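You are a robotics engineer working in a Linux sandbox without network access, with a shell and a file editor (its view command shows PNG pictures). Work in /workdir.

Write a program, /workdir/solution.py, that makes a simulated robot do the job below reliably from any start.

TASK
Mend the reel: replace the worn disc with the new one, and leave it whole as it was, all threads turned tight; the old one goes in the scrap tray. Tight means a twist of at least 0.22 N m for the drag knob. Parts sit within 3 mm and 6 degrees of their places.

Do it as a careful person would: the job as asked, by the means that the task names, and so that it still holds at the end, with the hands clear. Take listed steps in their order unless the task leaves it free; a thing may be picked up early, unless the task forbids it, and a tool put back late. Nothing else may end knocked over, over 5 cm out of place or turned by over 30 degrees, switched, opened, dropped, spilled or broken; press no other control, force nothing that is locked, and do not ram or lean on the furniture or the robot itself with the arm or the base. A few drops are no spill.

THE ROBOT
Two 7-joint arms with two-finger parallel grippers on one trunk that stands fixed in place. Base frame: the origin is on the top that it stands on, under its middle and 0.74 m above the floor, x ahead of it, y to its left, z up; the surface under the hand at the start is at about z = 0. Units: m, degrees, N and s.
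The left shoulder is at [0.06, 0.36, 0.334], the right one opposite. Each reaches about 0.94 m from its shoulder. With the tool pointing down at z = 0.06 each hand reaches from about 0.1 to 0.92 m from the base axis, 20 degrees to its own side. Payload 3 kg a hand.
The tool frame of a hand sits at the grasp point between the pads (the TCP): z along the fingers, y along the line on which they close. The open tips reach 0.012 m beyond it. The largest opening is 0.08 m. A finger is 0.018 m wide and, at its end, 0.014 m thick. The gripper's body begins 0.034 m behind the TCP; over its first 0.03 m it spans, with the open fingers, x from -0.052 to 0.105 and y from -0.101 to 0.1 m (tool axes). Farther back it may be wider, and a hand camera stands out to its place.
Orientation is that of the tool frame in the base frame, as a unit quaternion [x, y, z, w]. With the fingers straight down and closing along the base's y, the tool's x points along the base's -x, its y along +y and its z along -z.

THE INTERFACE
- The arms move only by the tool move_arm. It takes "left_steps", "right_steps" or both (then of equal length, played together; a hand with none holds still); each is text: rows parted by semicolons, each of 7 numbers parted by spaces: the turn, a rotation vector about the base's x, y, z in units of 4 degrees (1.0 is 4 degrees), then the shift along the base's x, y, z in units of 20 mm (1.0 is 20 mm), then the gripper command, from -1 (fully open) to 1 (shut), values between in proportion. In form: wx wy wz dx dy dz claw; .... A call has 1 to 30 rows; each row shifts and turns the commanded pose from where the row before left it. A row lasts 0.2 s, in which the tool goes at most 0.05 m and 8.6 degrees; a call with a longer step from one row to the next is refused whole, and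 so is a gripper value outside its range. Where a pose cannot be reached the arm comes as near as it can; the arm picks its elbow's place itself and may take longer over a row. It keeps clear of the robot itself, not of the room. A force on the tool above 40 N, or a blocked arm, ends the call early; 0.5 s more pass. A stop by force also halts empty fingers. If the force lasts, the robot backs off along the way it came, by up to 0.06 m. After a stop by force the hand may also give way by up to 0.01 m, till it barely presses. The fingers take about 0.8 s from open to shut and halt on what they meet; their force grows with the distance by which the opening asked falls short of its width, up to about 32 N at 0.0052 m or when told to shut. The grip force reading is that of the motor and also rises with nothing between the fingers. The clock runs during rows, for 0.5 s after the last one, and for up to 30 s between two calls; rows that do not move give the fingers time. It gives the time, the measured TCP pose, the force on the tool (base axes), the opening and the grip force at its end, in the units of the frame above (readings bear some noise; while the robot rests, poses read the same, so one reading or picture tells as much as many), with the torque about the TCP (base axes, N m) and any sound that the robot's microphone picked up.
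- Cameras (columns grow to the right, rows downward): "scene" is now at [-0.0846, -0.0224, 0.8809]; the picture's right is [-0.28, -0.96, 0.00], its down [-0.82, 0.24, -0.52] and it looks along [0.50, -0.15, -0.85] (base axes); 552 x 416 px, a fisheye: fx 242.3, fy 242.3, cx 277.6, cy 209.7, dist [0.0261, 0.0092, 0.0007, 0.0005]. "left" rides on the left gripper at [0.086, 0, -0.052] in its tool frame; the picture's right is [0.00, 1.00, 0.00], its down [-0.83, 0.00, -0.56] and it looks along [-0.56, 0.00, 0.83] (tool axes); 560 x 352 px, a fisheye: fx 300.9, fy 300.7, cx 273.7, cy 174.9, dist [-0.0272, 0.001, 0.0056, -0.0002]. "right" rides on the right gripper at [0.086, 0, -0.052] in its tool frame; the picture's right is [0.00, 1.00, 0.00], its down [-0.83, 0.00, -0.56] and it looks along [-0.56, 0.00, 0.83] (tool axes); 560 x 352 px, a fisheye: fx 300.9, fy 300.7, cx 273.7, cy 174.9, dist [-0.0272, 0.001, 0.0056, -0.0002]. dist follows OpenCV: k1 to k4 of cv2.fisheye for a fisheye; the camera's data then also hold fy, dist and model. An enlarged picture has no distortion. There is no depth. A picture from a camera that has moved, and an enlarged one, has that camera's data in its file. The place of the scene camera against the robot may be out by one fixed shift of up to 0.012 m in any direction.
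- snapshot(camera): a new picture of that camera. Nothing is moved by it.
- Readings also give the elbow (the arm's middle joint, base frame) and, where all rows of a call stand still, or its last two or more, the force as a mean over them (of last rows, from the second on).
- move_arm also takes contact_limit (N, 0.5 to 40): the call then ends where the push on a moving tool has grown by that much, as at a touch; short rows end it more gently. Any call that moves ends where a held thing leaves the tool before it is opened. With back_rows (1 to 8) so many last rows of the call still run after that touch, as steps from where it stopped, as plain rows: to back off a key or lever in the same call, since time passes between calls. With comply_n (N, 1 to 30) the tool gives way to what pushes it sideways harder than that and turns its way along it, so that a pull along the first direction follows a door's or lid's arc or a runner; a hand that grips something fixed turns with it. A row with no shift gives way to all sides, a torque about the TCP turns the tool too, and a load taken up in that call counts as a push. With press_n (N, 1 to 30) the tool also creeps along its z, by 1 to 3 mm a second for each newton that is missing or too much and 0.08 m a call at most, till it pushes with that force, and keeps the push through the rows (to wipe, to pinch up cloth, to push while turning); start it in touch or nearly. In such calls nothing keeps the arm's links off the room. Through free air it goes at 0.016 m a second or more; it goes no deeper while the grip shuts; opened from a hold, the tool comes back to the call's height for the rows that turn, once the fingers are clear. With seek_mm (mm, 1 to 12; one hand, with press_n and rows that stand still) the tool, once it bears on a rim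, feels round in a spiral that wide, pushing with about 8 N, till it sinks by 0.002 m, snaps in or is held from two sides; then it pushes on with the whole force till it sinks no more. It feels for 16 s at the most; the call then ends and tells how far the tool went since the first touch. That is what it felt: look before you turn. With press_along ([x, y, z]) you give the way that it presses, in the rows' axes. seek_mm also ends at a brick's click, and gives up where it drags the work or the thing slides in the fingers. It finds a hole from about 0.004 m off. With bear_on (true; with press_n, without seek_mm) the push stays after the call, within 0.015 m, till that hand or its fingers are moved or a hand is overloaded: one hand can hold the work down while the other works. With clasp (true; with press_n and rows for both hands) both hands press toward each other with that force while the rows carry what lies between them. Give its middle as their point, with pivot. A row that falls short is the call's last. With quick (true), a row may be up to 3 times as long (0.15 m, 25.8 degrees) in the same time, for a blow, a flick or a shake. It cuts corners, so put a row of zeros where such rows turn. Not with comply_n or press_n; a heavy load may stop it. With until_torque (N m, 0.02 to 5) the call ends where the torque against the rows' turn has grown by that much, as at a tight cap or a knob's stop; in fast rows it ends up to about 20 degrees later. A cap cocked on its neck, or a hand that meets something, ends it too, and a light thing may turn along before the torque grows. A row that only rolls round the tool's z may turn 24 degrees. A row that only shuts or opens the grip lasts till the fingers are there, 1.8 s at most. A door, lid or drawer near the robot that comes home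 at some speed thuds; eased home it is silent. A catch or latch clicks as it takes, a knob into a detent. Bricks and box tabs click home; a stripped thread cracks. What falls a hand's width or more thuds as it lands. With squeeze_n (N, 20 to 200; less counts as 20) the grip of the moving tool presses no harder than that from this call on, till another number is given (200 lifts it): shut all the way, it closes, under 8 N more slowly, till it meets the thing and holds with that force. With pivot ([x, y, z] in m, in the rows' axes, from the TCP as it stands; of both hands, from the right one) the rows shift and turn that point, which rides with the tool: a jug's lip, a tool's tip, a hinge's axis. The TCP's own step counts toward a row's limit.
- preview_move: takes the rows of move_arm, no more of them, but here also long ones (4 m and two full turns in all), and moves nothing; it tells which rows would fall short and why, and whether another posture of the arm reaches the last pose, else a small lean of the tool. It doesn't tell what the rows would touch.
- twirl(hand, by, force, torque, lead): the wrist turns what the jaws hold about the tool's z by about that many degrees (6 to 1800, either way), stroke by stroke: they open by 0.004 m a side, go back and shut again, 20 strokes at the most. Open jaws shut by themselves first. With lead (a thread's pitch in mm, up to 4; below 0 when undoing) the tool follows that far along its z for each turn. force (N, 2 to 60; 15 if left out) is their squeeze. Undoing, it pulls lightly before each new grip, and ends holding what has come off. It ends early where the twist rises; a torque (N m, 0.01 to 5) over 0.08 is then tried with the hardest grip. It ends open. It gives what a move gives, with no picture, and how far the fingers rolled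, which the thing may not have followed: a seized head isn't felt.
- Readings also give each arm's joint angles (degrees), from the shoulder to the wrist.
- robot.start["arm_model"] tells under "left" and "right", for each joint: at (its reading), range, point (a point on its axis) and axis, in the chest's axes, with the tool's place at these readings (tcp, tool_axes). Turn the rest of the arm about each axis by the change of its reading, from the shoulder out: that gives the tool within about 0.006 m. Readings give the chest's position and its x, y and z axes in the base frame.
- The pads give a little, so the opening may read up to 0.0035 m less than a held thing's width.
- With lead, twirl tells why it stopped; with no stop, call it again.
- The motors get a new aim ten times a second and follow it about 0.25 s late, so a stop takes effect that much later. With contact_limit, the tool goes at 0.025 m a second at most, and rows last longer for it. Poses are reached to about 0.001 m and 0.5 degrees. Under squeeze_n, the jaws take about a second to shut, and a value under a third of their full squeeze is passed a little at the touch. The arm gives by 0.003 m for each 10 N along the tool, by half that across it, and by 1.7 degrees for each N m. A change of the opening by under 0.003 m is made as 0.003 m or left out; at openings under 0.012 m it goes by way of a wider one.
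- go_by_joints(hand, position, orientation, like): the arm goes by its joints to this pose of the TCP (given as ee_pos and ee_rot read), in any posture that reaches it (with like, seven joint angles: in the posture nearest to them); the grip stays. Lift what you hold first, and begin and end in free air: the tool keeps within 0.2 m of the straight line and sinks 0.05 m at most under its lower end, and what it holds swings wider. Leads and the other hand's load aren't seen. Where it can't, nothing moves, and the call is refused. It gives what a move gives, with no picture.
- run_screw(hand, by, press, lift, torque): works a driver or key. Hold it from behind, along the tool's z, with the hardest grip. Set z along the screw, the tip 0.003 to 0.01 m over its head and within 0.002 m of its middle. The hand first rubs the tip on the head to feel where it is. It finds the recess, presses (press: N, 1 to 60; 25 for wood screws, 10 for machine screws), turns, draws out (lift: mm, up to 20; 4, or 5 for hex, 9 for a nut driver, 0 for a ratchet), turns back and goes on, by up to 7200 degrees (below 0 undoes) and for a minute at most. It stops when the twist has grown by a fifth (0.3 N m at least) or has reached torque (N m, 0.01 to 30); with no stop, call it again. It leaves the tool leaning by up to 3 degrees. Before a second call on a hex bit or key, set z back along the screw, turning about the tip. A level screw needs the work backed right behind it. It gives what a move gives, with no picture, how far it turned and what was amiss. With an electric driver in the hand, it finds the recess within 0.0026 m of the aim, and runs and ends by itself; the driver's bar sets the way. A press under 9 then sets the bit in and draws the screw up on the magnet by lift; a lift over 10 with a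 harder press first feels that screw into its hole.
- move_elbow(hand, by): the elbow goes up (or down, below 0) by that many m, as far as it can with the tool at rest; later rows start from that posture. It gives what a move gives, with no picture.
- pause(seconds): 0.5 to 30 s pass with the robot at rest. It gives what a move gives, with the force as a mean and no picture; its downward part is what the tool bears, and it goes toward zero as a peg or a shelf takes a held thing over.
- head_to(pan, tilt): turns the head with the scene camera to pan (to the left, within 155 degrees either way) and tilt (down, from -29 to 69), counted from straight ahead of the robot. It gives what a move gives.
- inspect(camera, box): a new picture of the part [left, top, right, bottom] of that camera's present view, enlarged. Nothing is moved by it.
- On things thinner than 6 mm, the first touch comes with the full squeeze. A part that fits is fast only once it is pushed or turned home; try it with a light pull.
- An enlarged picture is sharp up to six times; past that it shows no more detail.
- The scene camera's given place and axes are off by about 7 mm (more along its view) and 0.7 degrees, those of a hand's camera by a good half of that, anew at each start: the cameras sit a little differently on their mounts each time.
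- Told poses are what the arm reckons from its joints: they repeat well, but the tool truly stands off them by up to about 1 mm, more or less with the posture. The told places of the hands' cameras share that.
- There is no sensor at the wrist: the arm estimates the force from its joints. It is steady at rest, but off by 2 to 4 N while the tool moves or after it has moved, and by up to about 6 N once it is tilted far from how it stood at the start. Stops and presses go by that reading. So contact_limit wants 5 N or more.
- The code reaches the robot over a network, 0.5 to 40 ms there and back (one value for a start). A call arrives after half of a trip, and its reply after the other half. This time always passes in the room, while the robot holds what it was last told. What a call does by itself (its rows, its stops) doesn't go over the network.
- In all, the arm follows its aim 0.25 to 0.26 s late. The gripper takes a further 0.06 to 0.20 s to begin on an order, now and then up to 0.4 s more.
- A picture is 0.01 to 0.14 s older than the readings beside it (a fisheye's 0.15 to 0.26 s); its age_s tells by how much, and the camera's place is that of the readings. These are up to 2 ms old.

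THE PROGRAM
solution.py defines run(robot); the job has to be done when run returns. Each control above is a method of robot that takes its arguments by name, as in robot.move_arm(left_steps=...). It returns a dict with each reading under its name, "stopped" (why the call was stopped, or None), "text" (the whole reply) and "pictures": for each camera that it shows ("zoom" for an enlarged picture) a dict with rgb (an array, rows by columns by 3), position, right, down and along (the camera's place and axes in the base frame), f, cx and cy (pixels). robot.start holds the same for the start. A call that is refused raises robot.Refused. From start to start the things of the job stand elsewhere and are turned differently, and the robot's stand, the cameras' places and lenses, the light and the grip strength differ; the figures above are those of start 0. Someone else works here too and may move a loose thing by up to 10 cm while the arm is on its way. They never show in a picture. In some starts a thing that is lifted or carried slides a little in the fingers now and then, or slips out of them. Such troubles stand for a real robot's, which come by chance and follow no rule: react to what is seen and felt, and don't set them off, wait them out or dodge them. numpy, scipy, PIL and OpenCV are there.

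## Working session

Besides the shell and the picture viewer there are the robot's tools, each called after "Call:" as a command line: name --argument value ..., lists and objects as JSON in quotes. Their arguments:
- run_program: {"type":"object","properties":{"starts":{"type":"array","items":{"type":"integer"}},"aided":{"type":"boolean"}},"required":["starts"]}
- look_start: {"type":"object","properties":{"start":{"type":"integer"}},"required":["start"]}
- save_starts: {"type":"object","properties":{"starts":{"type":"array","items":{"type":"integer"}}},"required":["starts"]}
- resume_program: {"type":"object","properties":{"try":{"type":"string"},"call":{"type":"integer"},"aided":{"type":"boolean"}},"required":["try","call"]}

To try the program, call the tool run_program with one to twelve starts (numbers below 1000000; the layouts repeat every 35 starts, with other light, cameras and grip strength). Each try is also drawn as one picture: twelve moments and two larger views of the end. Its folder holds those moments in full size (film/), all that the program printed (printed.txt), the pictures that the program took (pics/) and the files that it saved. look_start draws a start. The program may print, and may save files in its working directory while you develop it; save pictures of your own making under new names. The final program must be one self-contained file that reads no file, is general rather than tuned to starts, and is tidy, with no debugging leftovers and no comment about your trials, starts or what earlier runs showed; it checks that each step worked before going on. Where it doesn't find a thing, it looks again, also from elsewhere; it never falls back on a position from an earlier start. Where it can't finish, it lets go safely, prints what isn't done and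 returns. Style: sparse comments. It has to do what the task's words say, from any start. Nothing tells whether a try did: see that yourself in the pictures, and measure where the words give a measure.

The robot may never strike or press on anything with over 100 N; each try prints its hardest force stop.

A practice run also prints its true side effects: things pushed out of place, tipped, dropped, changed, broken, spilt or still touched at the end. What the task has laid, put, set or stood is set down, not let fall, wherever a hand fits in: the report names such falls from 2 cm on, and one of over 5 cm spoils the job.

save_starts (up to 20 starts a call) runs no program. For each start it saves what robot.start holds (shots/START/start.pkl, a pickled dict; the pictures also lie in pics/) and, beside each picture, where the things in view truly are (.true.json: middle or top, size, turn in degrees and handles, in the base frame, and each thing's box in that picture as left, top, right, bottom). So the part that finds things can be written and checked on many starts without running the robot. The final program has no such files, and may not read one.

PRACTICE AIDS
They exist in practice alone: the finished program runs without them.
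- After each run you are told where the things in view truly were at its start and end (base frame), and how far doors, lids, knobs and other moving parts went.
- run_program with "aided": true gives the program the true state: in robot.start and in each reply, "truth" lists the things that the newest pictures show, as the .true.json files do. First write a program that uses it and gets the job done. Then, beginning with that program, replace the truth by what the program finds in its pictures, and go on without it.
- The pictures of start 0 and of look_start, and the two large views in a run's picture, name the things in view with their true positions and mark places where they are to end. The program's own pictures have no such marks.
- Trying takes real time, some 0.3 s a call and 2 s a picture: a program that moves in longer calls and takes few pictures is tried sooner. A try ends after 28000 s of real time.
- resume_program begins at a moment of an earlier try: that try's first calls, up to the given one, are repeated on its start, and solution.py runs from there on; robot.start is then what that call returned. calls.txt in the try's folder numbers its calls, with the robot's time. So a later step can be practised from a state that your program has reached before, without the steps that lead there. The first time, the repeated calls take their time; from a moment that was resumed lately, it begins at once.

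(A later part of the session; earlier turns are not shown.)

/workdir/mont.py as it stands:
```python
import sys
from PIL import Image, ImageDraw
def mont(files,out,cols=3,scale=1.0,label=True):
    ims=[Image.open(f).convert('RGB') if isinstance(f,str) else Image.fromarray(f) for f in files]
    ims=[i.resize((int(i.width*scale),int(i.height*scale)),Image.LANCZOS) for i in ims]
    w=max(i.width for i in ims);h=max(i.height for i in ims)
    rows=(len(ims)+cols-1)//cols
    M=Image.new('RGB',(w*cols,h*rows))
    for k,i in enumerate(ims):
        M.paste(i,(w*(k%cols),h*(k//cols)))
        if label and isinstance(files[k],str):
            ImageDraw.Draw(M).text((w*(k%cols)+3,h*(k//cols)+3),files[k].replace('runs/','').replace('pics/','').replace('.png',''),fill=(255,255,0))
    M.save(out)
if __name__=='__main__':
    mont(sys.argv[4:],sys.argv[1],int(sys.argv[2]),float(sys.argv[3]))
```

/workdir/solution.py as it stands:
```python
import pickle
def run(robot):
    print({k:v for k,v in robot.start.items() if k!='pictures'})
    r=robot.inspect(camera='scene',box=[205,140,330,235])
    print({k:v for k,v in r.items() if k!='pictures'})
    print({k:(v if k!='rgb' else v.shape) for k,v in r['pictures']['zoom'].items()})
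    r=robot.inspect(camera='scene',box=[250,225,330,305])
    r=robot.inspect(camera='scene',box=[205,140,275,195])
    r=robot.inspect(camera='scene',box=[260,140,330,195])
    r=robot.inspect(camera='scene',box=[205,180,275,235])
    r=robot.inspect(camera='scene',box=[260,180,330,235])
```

View /workdir/tmp/m.png

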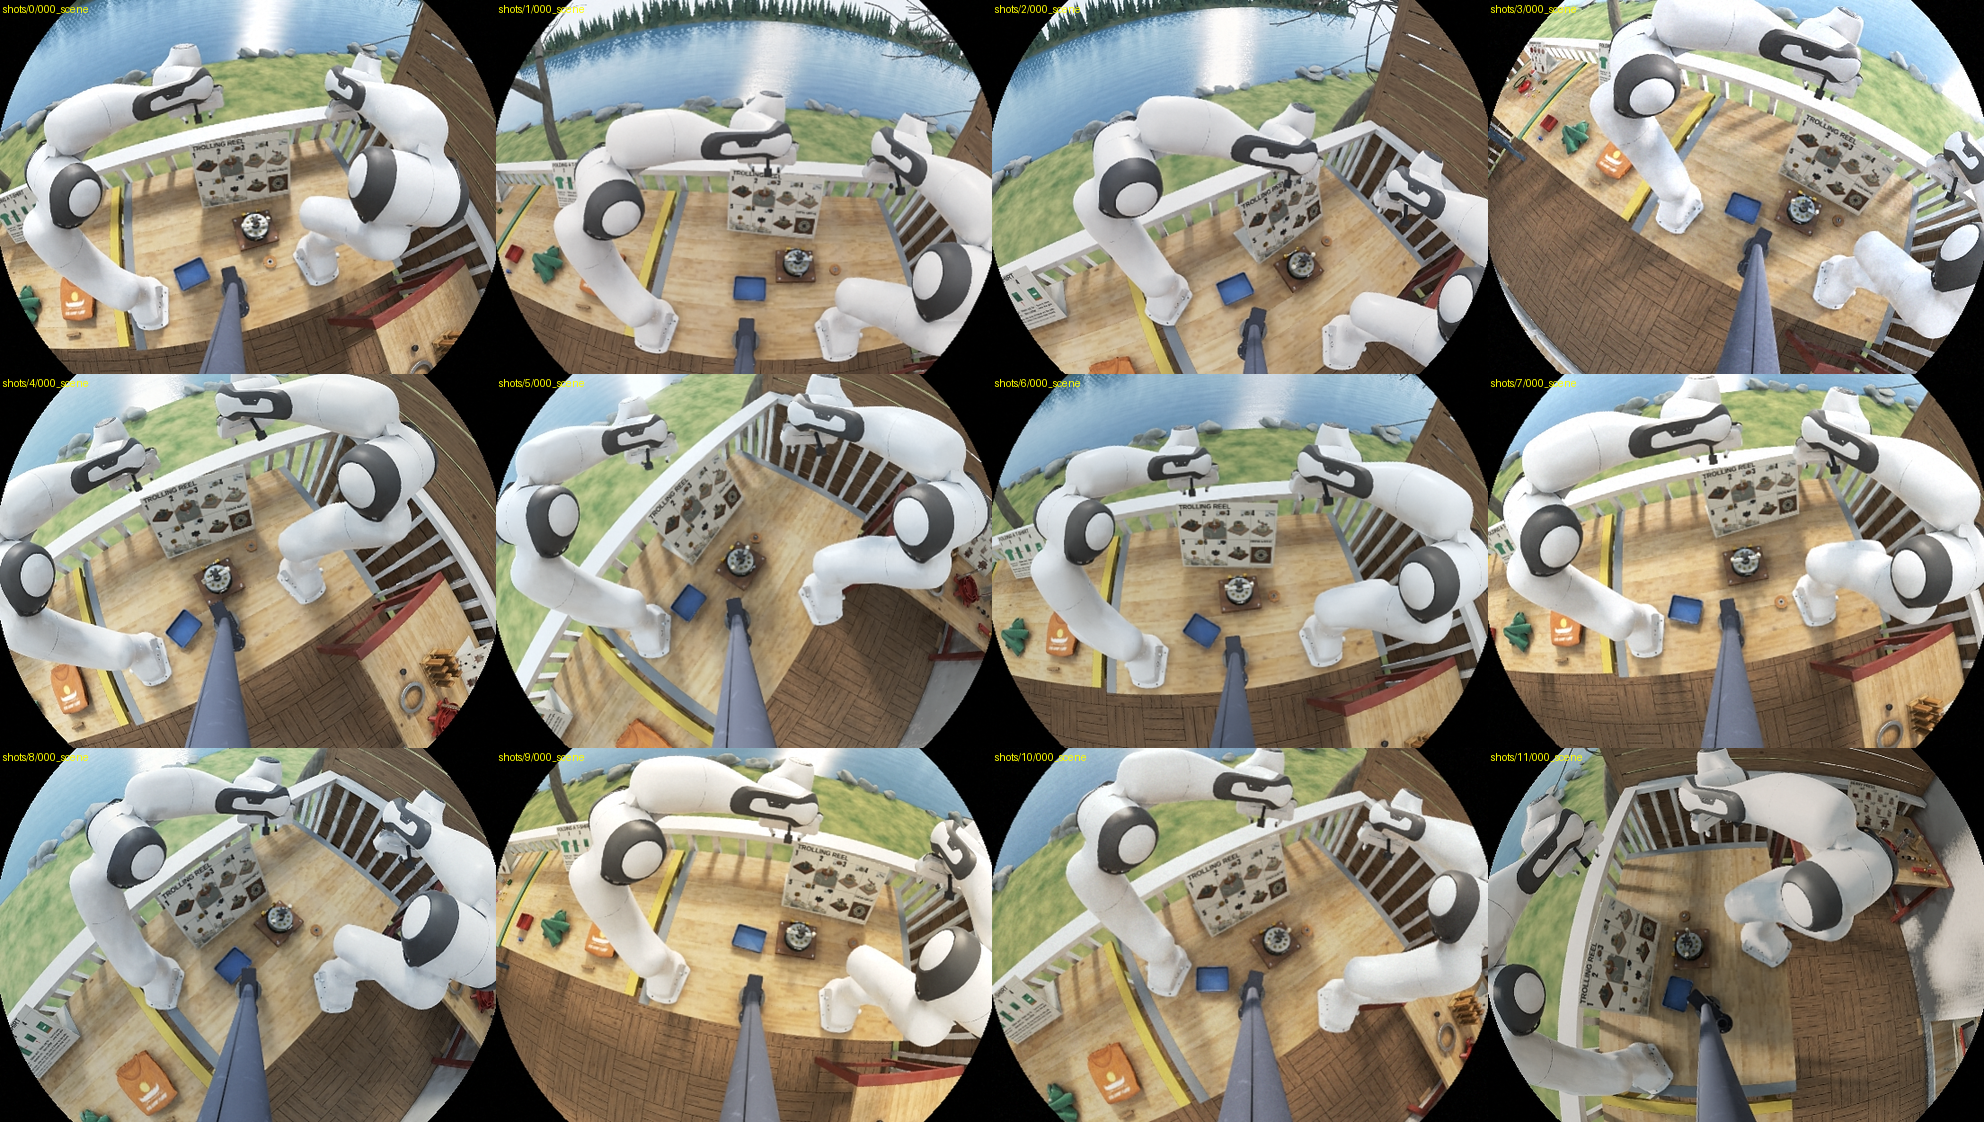

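```bash
cd /workdir; cat > xlib.py <<'E'
import json, time
import numpy as np
from scipy.spatial.transform import Rotation as Rot
class Log:
    def __init__(s,robot):
        s.r=robot; s.start=robot.start; s.Refused=robot.Refused; s.f=open('log.txt','w'); s.n=0; s.last=robot.start
    def __getattr__(s,name):
        fn=getattr(s.r,name)
        def call(**k):
            s.n+=1
            try: r=fn(**k)
            except s.Refused as e:
                s.f.write(f'#{s.n} {name} {str(k)[:300]} REFUSED {e}\n'); s.f.flush(); raise
            kk={a:(b if not isinstance(b,str) or len(b)<70 else b[:60]+f'..({b.count(";")+1})') for a,b in k.items()}
            s.f.write(f'#{s.n} {name} {kk}\n   stopped={r["stopped"]} pics={list(r.get("pictures",{}))}\n   '+r['text'].replace('\n',' | ')+'\n')
            if r.get('truth') and r.get('pictures'): s.f.write('   TRUTH '+'; '.join(f"{t['name']} {t.get('centre')} y{t['yaw']} t{t.get('tilt')}" for t in r['truth'])+'\n')
            s.f.flush()
            if 'left_ee_pos' in r: s.last=r
            return r
        return call
def down(yaw): return Rot.from_euler('z',yaw,degrees=True)*Rot.from_quat([0,1,0,0])
class Hand:
    def __init__(s,R,name): s.R=R; s.n=name; s.claw=-1
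    @property
    def p(s): return np.array(s.R.last[s.n+'_ee_pos'])
    @property
    def q(s): return Rot.from_quat(s.R.last[s.n+'_ee_rot'])
    def rows(s,rows,**k):
        return s.R.move_arm(**{s.n+'_steps':'; '.join(' '.join(f'{v:.4f}' for v in r) for r in rows)},**k)
    def go(s,p=None,q=None,step=0.03,turn=8,claw=None,hold=0,**k):
        if claw is not None: s.claw=claw
        d=np.zeros(3) if p is None else np.array(p)-s.p
        w=np.zeros(3) if q is None else (q*s.q.inv()).as_rotvec(degrees=True)
        n=int(max(1,np.ceil(np.linalg.norm(d)/step),np.ceil(np.linalg.norm(w)/turn)))
        rows=[[*(w/n/4),*(d/n/0.02),s.claw]]*n+[[0]*6+[s.claw]]*hold
        for i in range(0,len(rows),30):
            r=s.rows(rows[i:i+30],**k)
            if r['stopped']: break
        return r
    def grip(s,w,**k):
        s.claw=1-2*w/0.08
        return s.rows([[0]*6+[s.claw]]*3,**k)
def truth(r,name):
    for t in r['truth']:
        if t['name']==name: return t
E
cat xlib.py > solution.py; cat >> solution.py <<'E'
def run(robot):
    R=Log(robot); L=Hand(R,'left')
    c=np.array(truth(robot.start,'drag knob')['centre'])
    R.head_to(pan=0,tilt=69)
    R.snapshot(camera='scene')
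    R.inspect(camera='scene',box=[176,150,376,350])
    R.preview_move(left_steps='0 0 0 -28 -14 -14 -1')
    R.preview_move(right_steps='0 0 0 -14 10 -14 -1; 0 0 20 0 0 0 -1')
    L.go(L.p+[0,0,0.05])
    L.go([c[0],c[1],0.35])
    L.go([c[0],c[1],0.17],down(0))
    for y in (0,-90,-180):
        L.go([c[0],c[1],0.17],down(y))
        R.pause(seconds=0.5)
        R.snapshot(camera='left')
        R.inspect(camera='left',box=[174,75,374,275])
    L.go([c[0],c[1],0.17],down(-90))
    L.go([c[0],c[1],0.17],down(0))
    L.go([c[0],c[1],0.115],down(0),claw=-0.5,step=0.01)
    R.snapshot(camera='left')
    R.twirl(hand='left',by=-1800,lead=-1.5,force=20)
    R.snapshot(camera='left')
E
```

```text
(no output)
```

Call:
run_program --starts '[6]' --aided true

```text
start 6: the program ran to its end; ended at 88 s after 26 calls; force stops 0; side effects: none; picture: runs/003_start6/film.png
truly, at the start (base frame, m): new disc middle [0.242, -0.196, 0.005], turned 130.0 degrees; line spool middle [0.27, -0.05, 0.058], turned -90.0 degrees; reel crank middle [0.27, -0.05, 0.091], turned -90.0 degrees; brass collar middle [0.27, -0.05, 0.092], turned -90.0 degrees; drag knob middle [0.27, -0.05, 0.109], turned -90.0 degrees; scrap top [0.129, 0.121, 0.004], turned -128.0 degrees; leaflet middle [0.508, -0.026, 0.133], turned -98.0 degrees
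truly, at the end (base frame, m): new disc middle [0.242, -0.196, 0.005], turned 130.0 degrees; line spool middle [0.27, -0.05, 0.058], turned -90.0 degrees; reel crank middle [0.27, -0.05, 0.091], turned -102.0 degrees; brass collar middle [0.27, -0.05, 0.093], turned -102.0 degrees; drag knob middle [0.27, -0.05, 0.111], turned -64.0 degrees; scrap top [0.129, 0.121, 0.004], turned -128.0 degrees; leaflet middle [0.508, -0.026, 0.133], turned -98.0 degrees; scrap tray middle [0.129, 0.121, 0.011], turned -128.0 degrees
```

```bash
cd /workdir; ls runs/003_start6 runs/003_start6/pics | tr '\n' ' '; cat > sl.py <<'E'
import sys,re
t=open(sys.argv[1]+'/log.txt').read()
other=sys.argv[2] if len(sys.argv)>2 else 'right'
t=re.sub(other+r'_[a-z_ ]+: [^|\n]*\| ','',t)
t=re.sub(r'(chest [a-z]+|head pan, tilt): [^|\n]*(\| )?','',t)
t=t.replace('left_','').replace('right_','')
print(t)
E
python3 sl.py runs/003_start6 | grep -v TRUTH
```

```text
runs/003_start6: calls.txt film film.png log.txt pics printed.txt solution.py  runs/003_start6/pics: 000_left.json 000_left.png 000_right.json 000_right.png 000_scene.json 000_scene.png 002_scene.json 002_scene.png 003_zoom.json 003_zoom.png 012_left.json 012_left.png 013_zoom.json 013_zoom.png 017_left.json 017_left.png 018_zoom.json 018_zoom.png 021_left.json 021_left.png 022_zoom.json 022_zoom.png 027_left.json 027_left.png 030_left.json 030_left.png #1 head_to {'pan': 0, 'tilt': 69}
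   stopped=None pics=[]
   time_s: 1.1 | ee_pos: [0.6183, 0.0846, 0.2991] | ee_rot: [0.001, 1.0, 0.0, 0.0] | ft_force: [0.2, 0.1, 0.2] | ft_torque: [0.0, 0.0, 0.0] | opening: 0.0799 | gripper_force: 0.1 | joint angles: [22.0, 14.5, 4.6, 104.5, -1.4, 61.1, 27.1] | elbow: [0.2042, 0.2942, 0.6199] | 
#2 snapshot {'camera': 'scene'}
   stopped=None pics=['scene']
   taken
#3 inspect {'camera': 'scene', 'box': [176, 150, 376, 350]}
   stopped=None pics=['zoom']
   2.33 times; it has an f, cx and cy of its own
#4 preview_move {'steps': '0 0 0 -28 -14 -14 -1'}
   stopped=None pics=[]
   left hand would fall short: row 1 (row 1: the arm would meet the robot's body; short by 0.075 m and 0.0 degrees; no clear posture reaches the last pose from here)
#5 preview_move {'steps': '0 0 0 -14 10 -14 -1; 0 0 20 0 0 0 -1'}
   stopped=None pics=[]
   right hand would fall short: row 1, 2 (row 1: joint 2, 4 at its end (1 is at the shoulder); short by 0.136 m and 0.0 degrees; another posture of the arm reaches the last pose)
#6 move_arm {'steps': '0.0000 0.0000 0.0000 0.0000 0.0000 1.2500 -1.0000; 0.0000 0...(2)'}
   stopped=None pics=[]
   time_s: 2.1 | ee_pos: [0.6178, 0.0848, 0.3493] | ee_rot: [0.001, 1.0, 0.0, 0.0] | ft_force: [-0.5, 0.1, -1.1] | ft_torque: [0.06, 0.01, 0.0] | opening: 0.0799 | gripper_force: 0.0 | joint angles: [21.9, 12.2, 4.8, 100.1, -1.1, 67.8, 26.9] | elbow: [0.1939, 0.2991, 0.6249] | left joints allow a turn about the tool's z of: [240.0, -90.0] | 
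#7 move_arm {'steps': '0.0000 0.0000 0.0000 -1.3377 -0.5185 0.0027 -1.0000; 0.0000 ..(13)'}
   stopped=None pics=[]
   time_s: 5.2 | ee_pos: [0.2694, -0.0503, 0.3501] | ee_rot: [0.0, 1.0, 0.001, 0.001] | ft_force: [0.3, 0.1, -0.1] | ft_torque: [0.2, 0.1, -0.1] | opening: 0.0799 | gripper_force: 0.0 | joint angles: [37.6, -17.2, 23.7, 133.0, 7.5, 63.0, 56.9] | elbow: [0.0231, 0.347, 0.6581] | left joints allow a turn about the tool's z of: [270.0, -90.0] | 
#8 move_arm {'steps': '-0.0041 0.0041 0.0000 0.0043 0.0021 -1.2864 -1.0000; -0.0041..(7)'}
   stopped=None pics=[]
   time_s: 7.2 | ee_pos: [0.2704, -0.0505, 0.1712] | ee_rot: [0.001, 1.0, 0.0, 0.0] | ft_force: [-0.7, 0.2, -0.2] | ft_torque: [0.1, -0.11, 0.04] | opening: 0.0799 | gripper_force: 0.1 | joint angles: [35.7, 1.2, 27.0, 144.6, -0.9, 34.4, 63.5] | elbow: [0.1029, 0.2829, 0.648] | left joints allow a turn about the tool's z of: [270.0, -50.0] | 
#9 move_arm {'steps': '0.0000 0.0000 0.0286 -0.0200 0.0250 -0.0600 -1.0000'}
   stopped=None pics=[]
   time_s: 7.9 | ee_pos: [0.2704, -0.0496, 0.1694] | ee_rot: [0.001, 1.0, 0.0, 0.0] | ft_force: [-0.5, -0.5, -0.1] | ft_torque: [0.23, 0.0, 0.21] | opening: 0.0799 | gripper_force: 0.1 | joint angles: [35.7, 1.3, 27.0, 144.7, -1.1, 34.1, 63.5] | elbow: [0.104, 0.2819, 0.6481] | left joints allow a turn about the tool's z of: [270.0, -50.0] | 
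#10 pause {'seconds': 0.5}
   stopped=None pics=[]
   time_s: 8.9 | ee_pos: [0.2703, -0.0499, 0.1695] | ee_rot: [0.001, 1.0, 0.0, 0.0] | ft_force: [0.0, -0.4, 0.3] | mean force: [0.03, -0.3, 0.28] | ft_torque: [0.17, 0.03, 0.11] | opening: 0.0799 | gripper_force: 0.0 | joint angles: [35.7, 1.4, 27.0, 144.7, -1.1, 34.2, 63.6] | elbow: [0.104, 0.2819, 0.6481] | 
#11 snapshot {'camera': 'left'}
   stopped=None pics=['left']
   taken
#12 inspect {'camera': 'left', 'box': [174, 75, 374, 275]}
   stopped=None pics=['zoom']
   2.57 times; it has an f, cx and cy of its own
#13 move_arm {'steps': '0.0000 0.0000 -1.8726 -0.0012 -0.0004 0.0021 -1.0000; 0.0000..(12)'}
   stopped=None pics=[]
   time_s: 11.8 | ee_pos: [0.2705, -0.0503, 0.1689] | ee_rot: [0.708, 0.706, -0.001, -0.002] | ft_force: [0.4, 0.3, 0.1] | ft_torque: [-0.1, -0.16, 0.14] | opening: 0.0799 | gripper_force: 0.0 | joint angles: [33.9, 1.6, 28.8, 144.5, -1.1, 34.4, -26.5] | elbow: [0.1051, 0.282, 0.6481] | left joints allow a turn about the tool's z of: [180.0, -140.0] | 
#14 pause {'seconds': 0.5}
   stopped=None pics=[]
   time_s: 12.8 | ee_pos: [0.2704, -0.0503, 0.169] | ee_rot: [0.707, 0.708, -0.001, -0.002] | ft_force: [0.4, 0.3, 0.1] | mean force: [0.4, 0.27, 0.02] | ft_torque: [-0.1, -0.17, 0.13] | opening: 0.0799 | gripper_force: 0.0 | joint angles: [33.9, 1.6, 28.8, 144.5, -1.1, 34.3, -26.2] | elbow: [0.1051, 0.282, 0.6481] | 
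#15 snapshot {'camera': 'left'}
   stopped=None pics=['left']
   taken
#16 inspect {'camera': 'left', 'box': [174, 75, 374, 275]}
   stopped=None pics=['zoom']
   2.57 times; it has an f, cx and cy of its own
#17 move_arm {'steps': '-0.0053 -0.0027 -1.8767 -0.0017 0.0012 0.0042 -1.0000; -0.00..(12)'}
   stopped=None pics=[]
   time_s: 15.8 | ee_pos: [0.2702, -0.0497, 0.1703] | ee_rot: [1.0, 0.0, 0.003, 0.002] | ft_force: [0.3, -0.2, -0.6] | ft_torque: [0.16, 0.05, -0.03] | opening: 0.0799 | gripper_force: 0.0 | joint angles: [32.1, 1.1, 30.6, 144.9, -1.4, 33.8, -116.1] | elbow: [0.1029, 0.283, 0.6488] | left joints allow a turn about the tool's z of: [90.0, -230.0] | 
#18 pause {'seconds': 0.5}
   stopped=None pics=[]
   time_s: 16.8 | ee_pos: [0.2702, -0.0497, 0.1703] | ee_rot: [1.0, 0.002, 0.003, 0.002] | ft_force: [0.2, -0.1, -0.6] | mean force: [0.26, -0.12, -0.56] | ft_torque: [0.16, 0.04, -0.03] | opening: 0.0799 | gripper_force: 0.2 | joint angles: [32.2, 1.1, 30.6, 144.9, -1.4, 33.8, -115.9] | elbow: [0.1029, 0.283, 0.6488] | 
#19 snapshot {'camera': 'left'}
   stopped=None pics=['left']
   taken
#20 inspect {'camera': 'left', 'box': [174, 75, 374, 275]}
   stopped=None pics=['zoom']
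   2.57 times; it has an f, cx and cy of its own
#21 move_arm {'steps': '-0.0019 0.0094 1.8702 -0.0008 -0.0013 -0.0012 -1.0000; -0.00..(12)'}
   stopped=None pics=[]
   time_s: 19.8 | ee_pos: [0.2704, -0.0496, 0.1702] | ee_rot: [0.707, 0.707, -0.003, 0.001] | ft_force: [-1.1, 0.8, -0.7] | ft_torque: [0.12, -0.26, 0.01] | opening: 0.0799 | gripper_force: 0.1 | joint angles: [33.2, 1.1, 29.5, 144.9, -0.5, 34.0, -26.9] | elbow: [0.1029, 0.283, 0.6488] | left joints allow a turn about the tool's z of: [180.0, -140.0] | 
#22 move_arm {'steps': '0.0080 0.0027 1.8750 -0.0017 -0.0017 -0.0008 -1.0000; 0.0080..(12)'}
   stopped=None pics=[]
   time_s: 22.7 | ee_pos: [0.2702, -0.05, 0.1702] | ee_rot: [0.001, 1.0, 0.002, 0.0] | ft_force: [-0.3, 0.7, 1.0] | ft_torque: [-0.06, -0.17, -0.03] | opening: 0.0799 | gripper_force: 0.0 | joint angles: [34.4, 1.3, 28.4, 144.6, -1.2, 34.5, 63.7] | elbow: [0.1039, 0.283, 0.6479] | left joints allow a turn about the tool's z of: [270.0, -50.0] | 
#23 move_arm {'steps': '-0.0095 0.0000 0.0048 -0.0017 0.0000 -0.4600 -0.5000; -0.009..(6)'}
   stopped=None pics=[]
   time_s: 24.4 | ee_pos: [0.2705, -0.0499, 0.1153] | ee_rot: [0.001, 1.0, -0.002, -0.001] | ft_force: [0.4, -0.8, 1.2] | ft_torque: [-0.02, 0.04, 0.08] | opening: 0.0599 | gripper_force: 0.1 | joint angles: [35.4, 10.4, 25.9, 145.0, -10.1, 25.8, 69.9] | elbow: [0.145, 0.255, 0.6319] | left joints allow a turn about the tool's z of: [310.0, -50.0] | 
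#24 snapshot {'camera': 'left'}
   stopped=None pics=['left']
   taken
#25 twirl {'hand': 'left', 'by': -1800, 'lead': -1.5, 'force': 20}
   stopped=None pics=[]
   time_s: 87.5 | ee_pos: [0.2695, -0.0502, 0.1173] | ee_rot: [-0.259, 0.966, 0.006, 0.001] | ft_force: [-0.4, 0.5, -1.2] | mean force: [-0.41, 0.52, -1.24] | ft_torque: [0.0, 0.0, -0.13] | opening: 0.0637 | gripper_force: 0.1 | joint angles: [43.2, 9.6, 18.8, 144.7, -7.4, 27.1, 98.3] | elbow: [0.1361, 0.252, 0.6331] | fingers rolled: -750.0 | strokes: 5
#26 snapshot {'camera': 'left'}
   stopped=None pics=['left']
   taken
```

View /workdir/runs/003_start6/film.png

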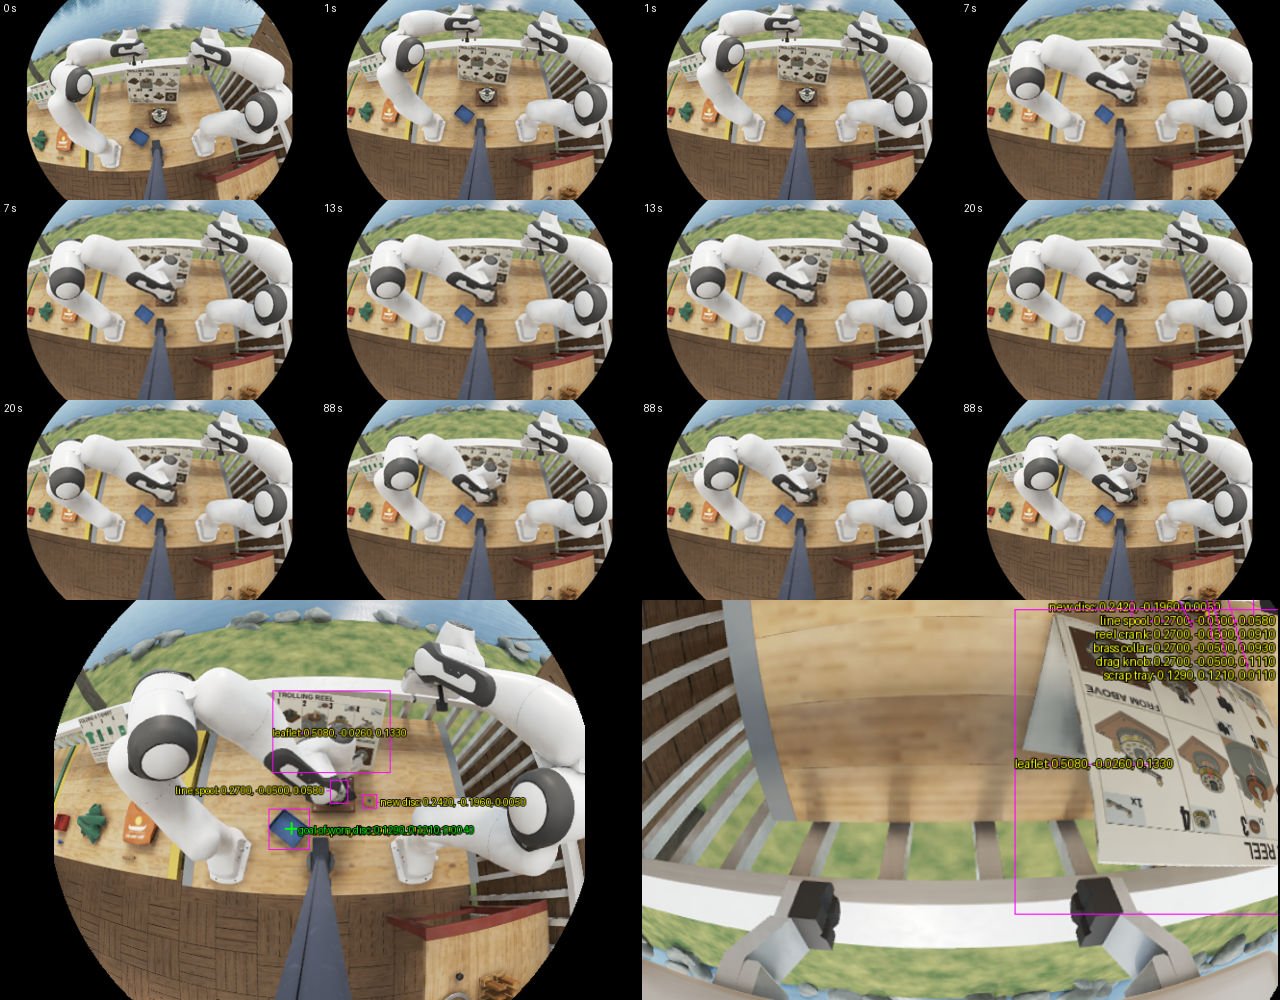

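```bash
cd /workdir; P=runs/003_start6/pics; python3 mont.py tmp/m.png 3 1 $P/003_zoom.png $P/013_zoom.png $P/018_zoom.png $P/012_left.png $P/027_left.png $P/030_left.png; cat $P/013_zoom.json $P/012_left.json
```

```text
{"position": [0.1846, -0.0497, 0.2218], "right": [0.0004, 1.0, 0.0023], "down": [0.8271, -0.0017, 0.562], "along": [0.562, 0.0017, -0.8271], "f": 773.7, "cx": 278.9, "cy": 279.4, "age_s": 0.236}{"position": [0.1846, -0.0497, 0.2218], "right": [0.0004, 1.0, 0.0023], "down": [0.8271, -0.0017, 0.562], "along": [0.562, 0.0017, -0.8271], "f": 300.9, "cx": 273.7, "cy": 174.9, "fy": 300.7, "dist": [-0.0272, 0.001, 0.0056, -0.0002], "model": "fisheye", "age_s": 0.226}
```

View /workdir/tmp/m.png

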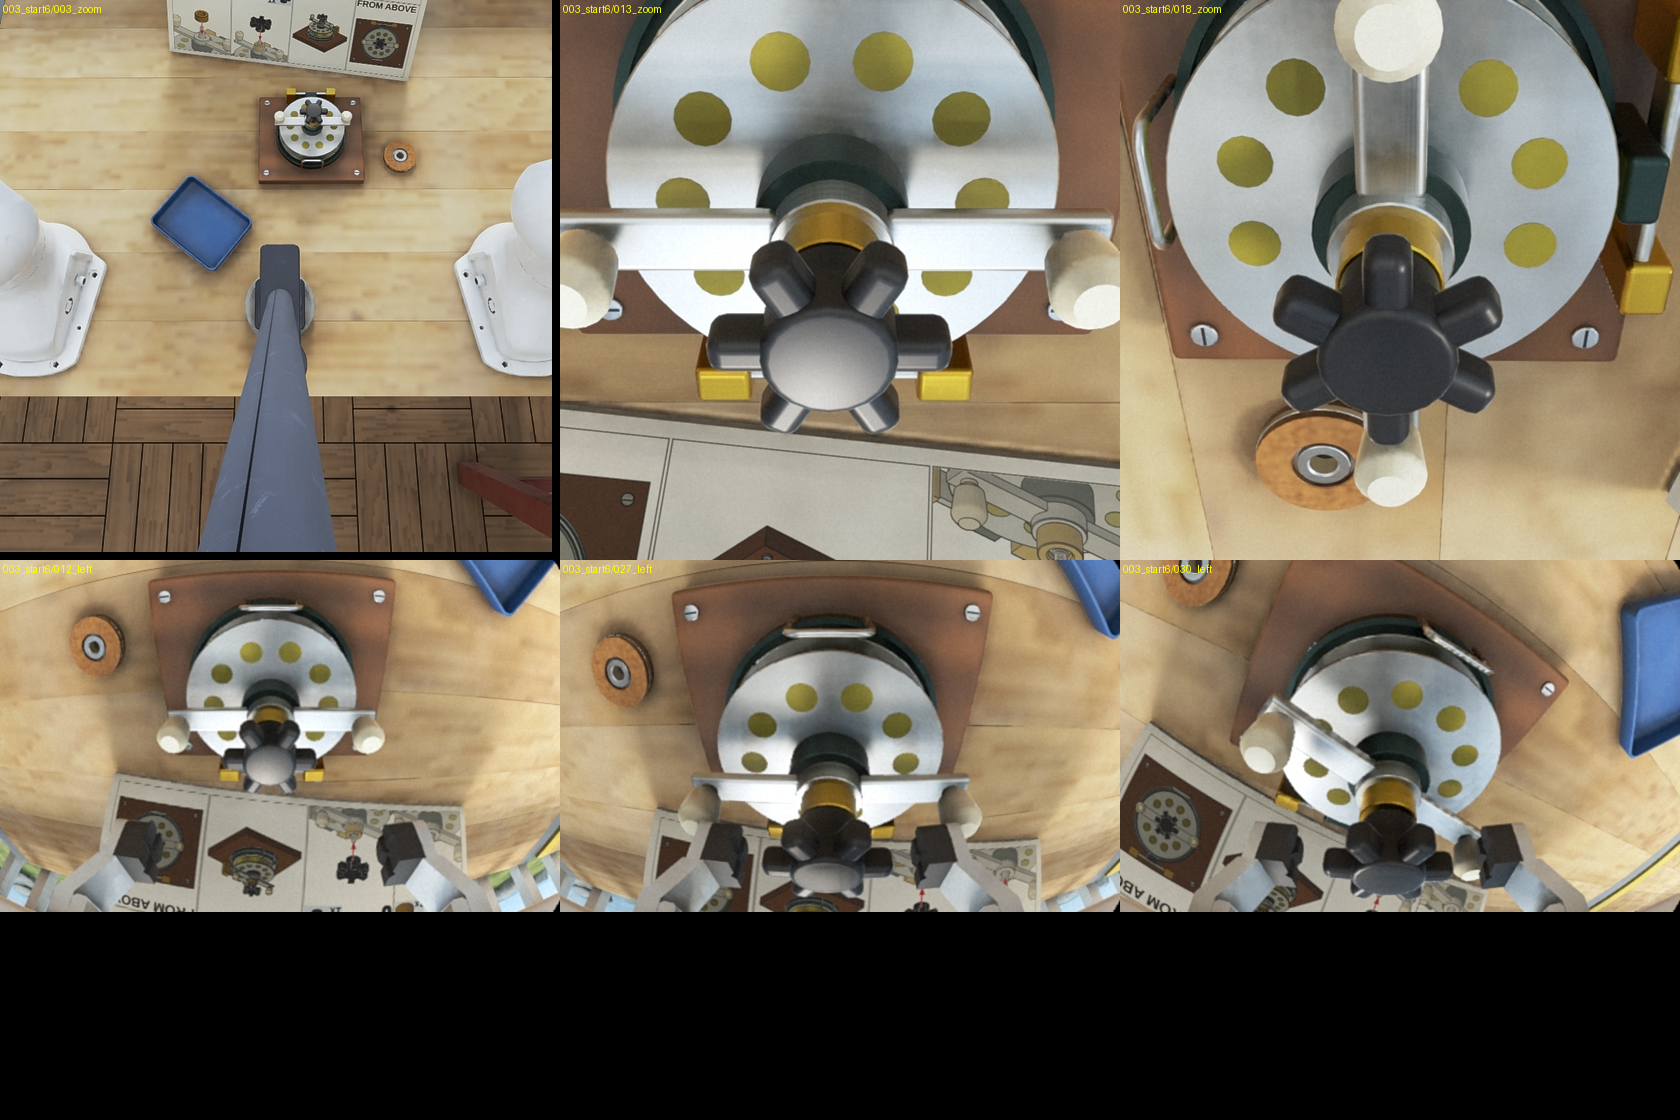

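```bash
cd /workdir; cat xlib.py > solution.py; cat >> solution.py <<'E'
def run(robot):
    R=Log(robot); L=Hand(R,'left')
    def say(t):
        r=R.last; print(R.n,t,r['time_s'],r['left_ee_pos'],np.round((L.q*down(0).inv()).as_euler('zyx',degrees=True),1),r['left_ft_force'],r['left_ft_torque'],r['left_opening'],r['left_gripper_force'],r['stopped'])
    c=np.array(truth(robot.start,'drag knob')['centre'])
    L.go(L.p+[0,0,0.05])
    L.go([c[0],c[1],0.35])
    L.go([c[0],c[1],0.17],down(-150)); say('above')
    for i in range(3): L.rows([[0,0,0,0,0,0,-1]]); say('zero')
    for i in range(6): L.rows([[0,0,0,0.015,0,0,-1]]); say('+0.3x')
    for i in range(6): L.rows([[0,0,0,-0.015,0,0,-1]]); say('-0.3x')
    L.go([c[0],c[1],0.118],down(-150),claw=-0.35,step=0.01); say('down')
    z=0.118
    for i in range(14):
        L.grip(0,squeeze_n=25); say('shut')
        z+=0.0005
        L.rows([[0,0,4.5,0,0,0.0025,1]]*10+[[0]*6+[1]]*2); say('turned')
        f0=R.last['left_ft_force'][2]
        L.rows([[0,0,0,0,0,0.07,1]]*2+[[0]*6+[1]]*2); say('tug')
        f1=R.last['left_ft_force'][2]
        print(truth(R.snapshot(camera='left'),'drag knob'))
        if f1>-3.5: break
        L.rows([[0,0,0,0,0,-0.07,1]]*2)
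        L.grip(0.054); say('open')
        L.rows([[0,0,-4.5,0,0,0,L.claw]]*10); say('back')
    L.go(L.p+[0,0,0.03],contact_limit=10); say('lift')
    print(truth(R.snapshot(camera='left'),'drag knob'))
    R.inspect(camera='left',box=[174,150,374,350])
E
```

```text
(no output)
```

Call:
run_program --starts '[6]' --aided true

```text
start 6: the program ran to its end; ended at 171 s after 110 calls; force stops 0; side effects: tr knob is still touched; picture: runs/004_start6/film.png
truly, at the start (base frame, m): new disc middle [0.242, -0.196, 0.005], turned 130.0 degrees; line spool middle [0.27, -0.05, 0.058], turned -90.0 degrees; reel crank middle [0.27, -0.05, 0.091], turned -90.0 degrees; brass collar middle [0.27, -0.05, 0.092], turned -90.0 degrees; drag knob middle [0.27, -0.05, 0.109], turned -90.0 degrees; scrap top [0.129, 0.121, 0.004], turned -128.0 degrees; leaflet middle [0.508, -0.026, 0.133], turned -98.0 degrees
truly, at the end (base frame, m): new disc middle [0.242, -0.196, 0.005], turned 130.0 degrees; line spool middle [0.27, -0.05, 0.058], turned -90.0 degrees; reel crank middle [0.27, -0.05, 0.091], turned -90.0 degrees; brass collar middle [0.27, -0.05, 0.092], turned -90.0 degrees; drag knob middle [0.27, -0.049, 0.149], turned 91.0 degrees; scrap top [0.129, 0.121, 0.004], turned -128.0 degrees; leaflet middle [0.508, -0.026, 0.133], turned -98.0 degrees; scrap tray middle [0.129, 0.121, 0.011], turned -128.0 degrees
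0.04, 0.023], 'yaw': -89.0, 'tilt': 0, 'foot_top_z': [0.103, 0.126]}
88 open 136.9 [0.27, -0.0501, 0.1277] [29.9 -0.2  0.1] [0.4, 0.3, -0.6] [-0.1, -0.05, 0.05] 0.0537 0.1 None
89 back 139.4 [0.2705, -0.0501, 0.1274] [-150.5    0.2   -0.2] [0.2, 0.4, 0.1] [-0.02, 0.04, -0.2] 0.0537 0.0 None
90 shut 141.1 [0.2705, -0.0499, 0.1273] [-1.5e+02  2.0e-01 -1.0e-01] [0.3, -0.2, 0.0] [0.03, 0.03, -0.19] 0.0397 23.7 None
91 turned 144.0 [0.2695, -0.0505, 0.1278] [30.3 -0.1  0. ] [-3.1, -2.7, -1.6] [-0.03, 0.04, -0.08] 0.0397 23.3 None
92 tug 145.3 [0.2695, -0.0504, 0.1278] [30.3 -0.1  0. ] [-2.0, -4.5, -6.7] [-0.06, 0.04, -0.08] 0.0397 23.6 None
{'name': 'drag knob', 'centre': [0.27, -0.05, 0.115], 'size': [0.042, 0.04, 0.023], 'yaw': 91.0, 'tilt': 0, 'foot_top_z': [0.103, 0.126]}
95 open 148.0 [0.2695, -0.0504, 0.1278] [30.5 -0.1  0. ] [0.6, 0.7, -0.1] [-0.04, 0.12, -0.04] 0.0537 0.0 None
96 back 150.5 [0.2707, -0.0498, 0.1284] [-1.501e+02  1.000e-01  2.000e-01] [-0.6, 0.6, -1.0] [-0.04, -0.05, 0.05] 0.0537 0.1 None
97 shut 152.3 [0.2697, -0.0501, 0.1286] [-1.501e+02  1.000e-01  2.000e-01] [0.8, -0.1, 0.7] [0.03, 0.12, 0.04] 0.0397 23.1 None
98 turned 155.9 [0.2696, -0.0501, 0.1291] [29.9 -0.1 -0.2] [0.9, 0.9, -0.6] [-0.18, 0.05, 0.13] 0.0397 23.5 None
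99 tug 157.3 [0.2696, -0.0501, 0.1291] [29.8 -0.1 -0.2] [2.5, -1.7, -8.5] [-0.24, 0.05, 0.09] 0.0397 23.6 None
{'name': 'drag knob', 'centre': [0.27, -0.05, 0.115], 'size': [0.042, 0.04, 0.023], 'yaw': -89.0, 'tilt': 0, 'foot_top_z': [0.104, 0.127]}
102 open 160.3 [0.2696, -0.0501, 0.1299] [29.8 -0.1 -0.2] [0.8, -0.3, -0.9] [0.09, 0.15, 0.08] 0.0537 0.0 None
103 back 162.8 [0.2707, -0.0502, 0.1295] [-1.503e+02  0.000e+00  1.000e-01] [-0.2, 0.4, -0.5] [0.1, -0.11, -0.01] 0.0537 0.0 None
104 shut 164.5 [0.2696, -0.0503, 0.1295] [-1.498e+02  0.000e+00  1.000e-01] [0.0, 0.2, 0.2] [0.0, 0.05, 0.13] 0.0397 23.4 None
105 turned 167.4 [0.2697, -0.0497, 0.1306] [30.1 -0.2  0.3] [-0.3, -0.5, -1.0] [0.1, -0.25, -0.17] 0.0397 23.9 None
106 tug 168.8 [0.2699, -0.05, 0.1331] [30.  -0.3  0.2] [-0.1, -0.2, -2.0] [-0.05, -0.14, -0.1] 0.0397 23.2 None
{'name': 'drag knob', 'centre': [0.27, -0.05, 0.119], 'size': [0.042, 0.04, 0.023], 'yaw': 91.0, 'tilt': 0, 'foot_top_z': [0.107, 0.131]}
108 lift 170.5 [0.2697, -0.0494, 0.1635] [30.1 -0.2  0.2] [0.0, 0.9, -2.4] [-0.03, -0.18, -0.2] 0.0397 23.0 None
{'name': 'drag knob', 'centre': [0.27, -0.049, 0.149], 'size': [0.042, 0.04, 0.023], 'yaw': 91.0, 'tilt': 0, 'foot_top_z': [0.137, 0.161]}
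```

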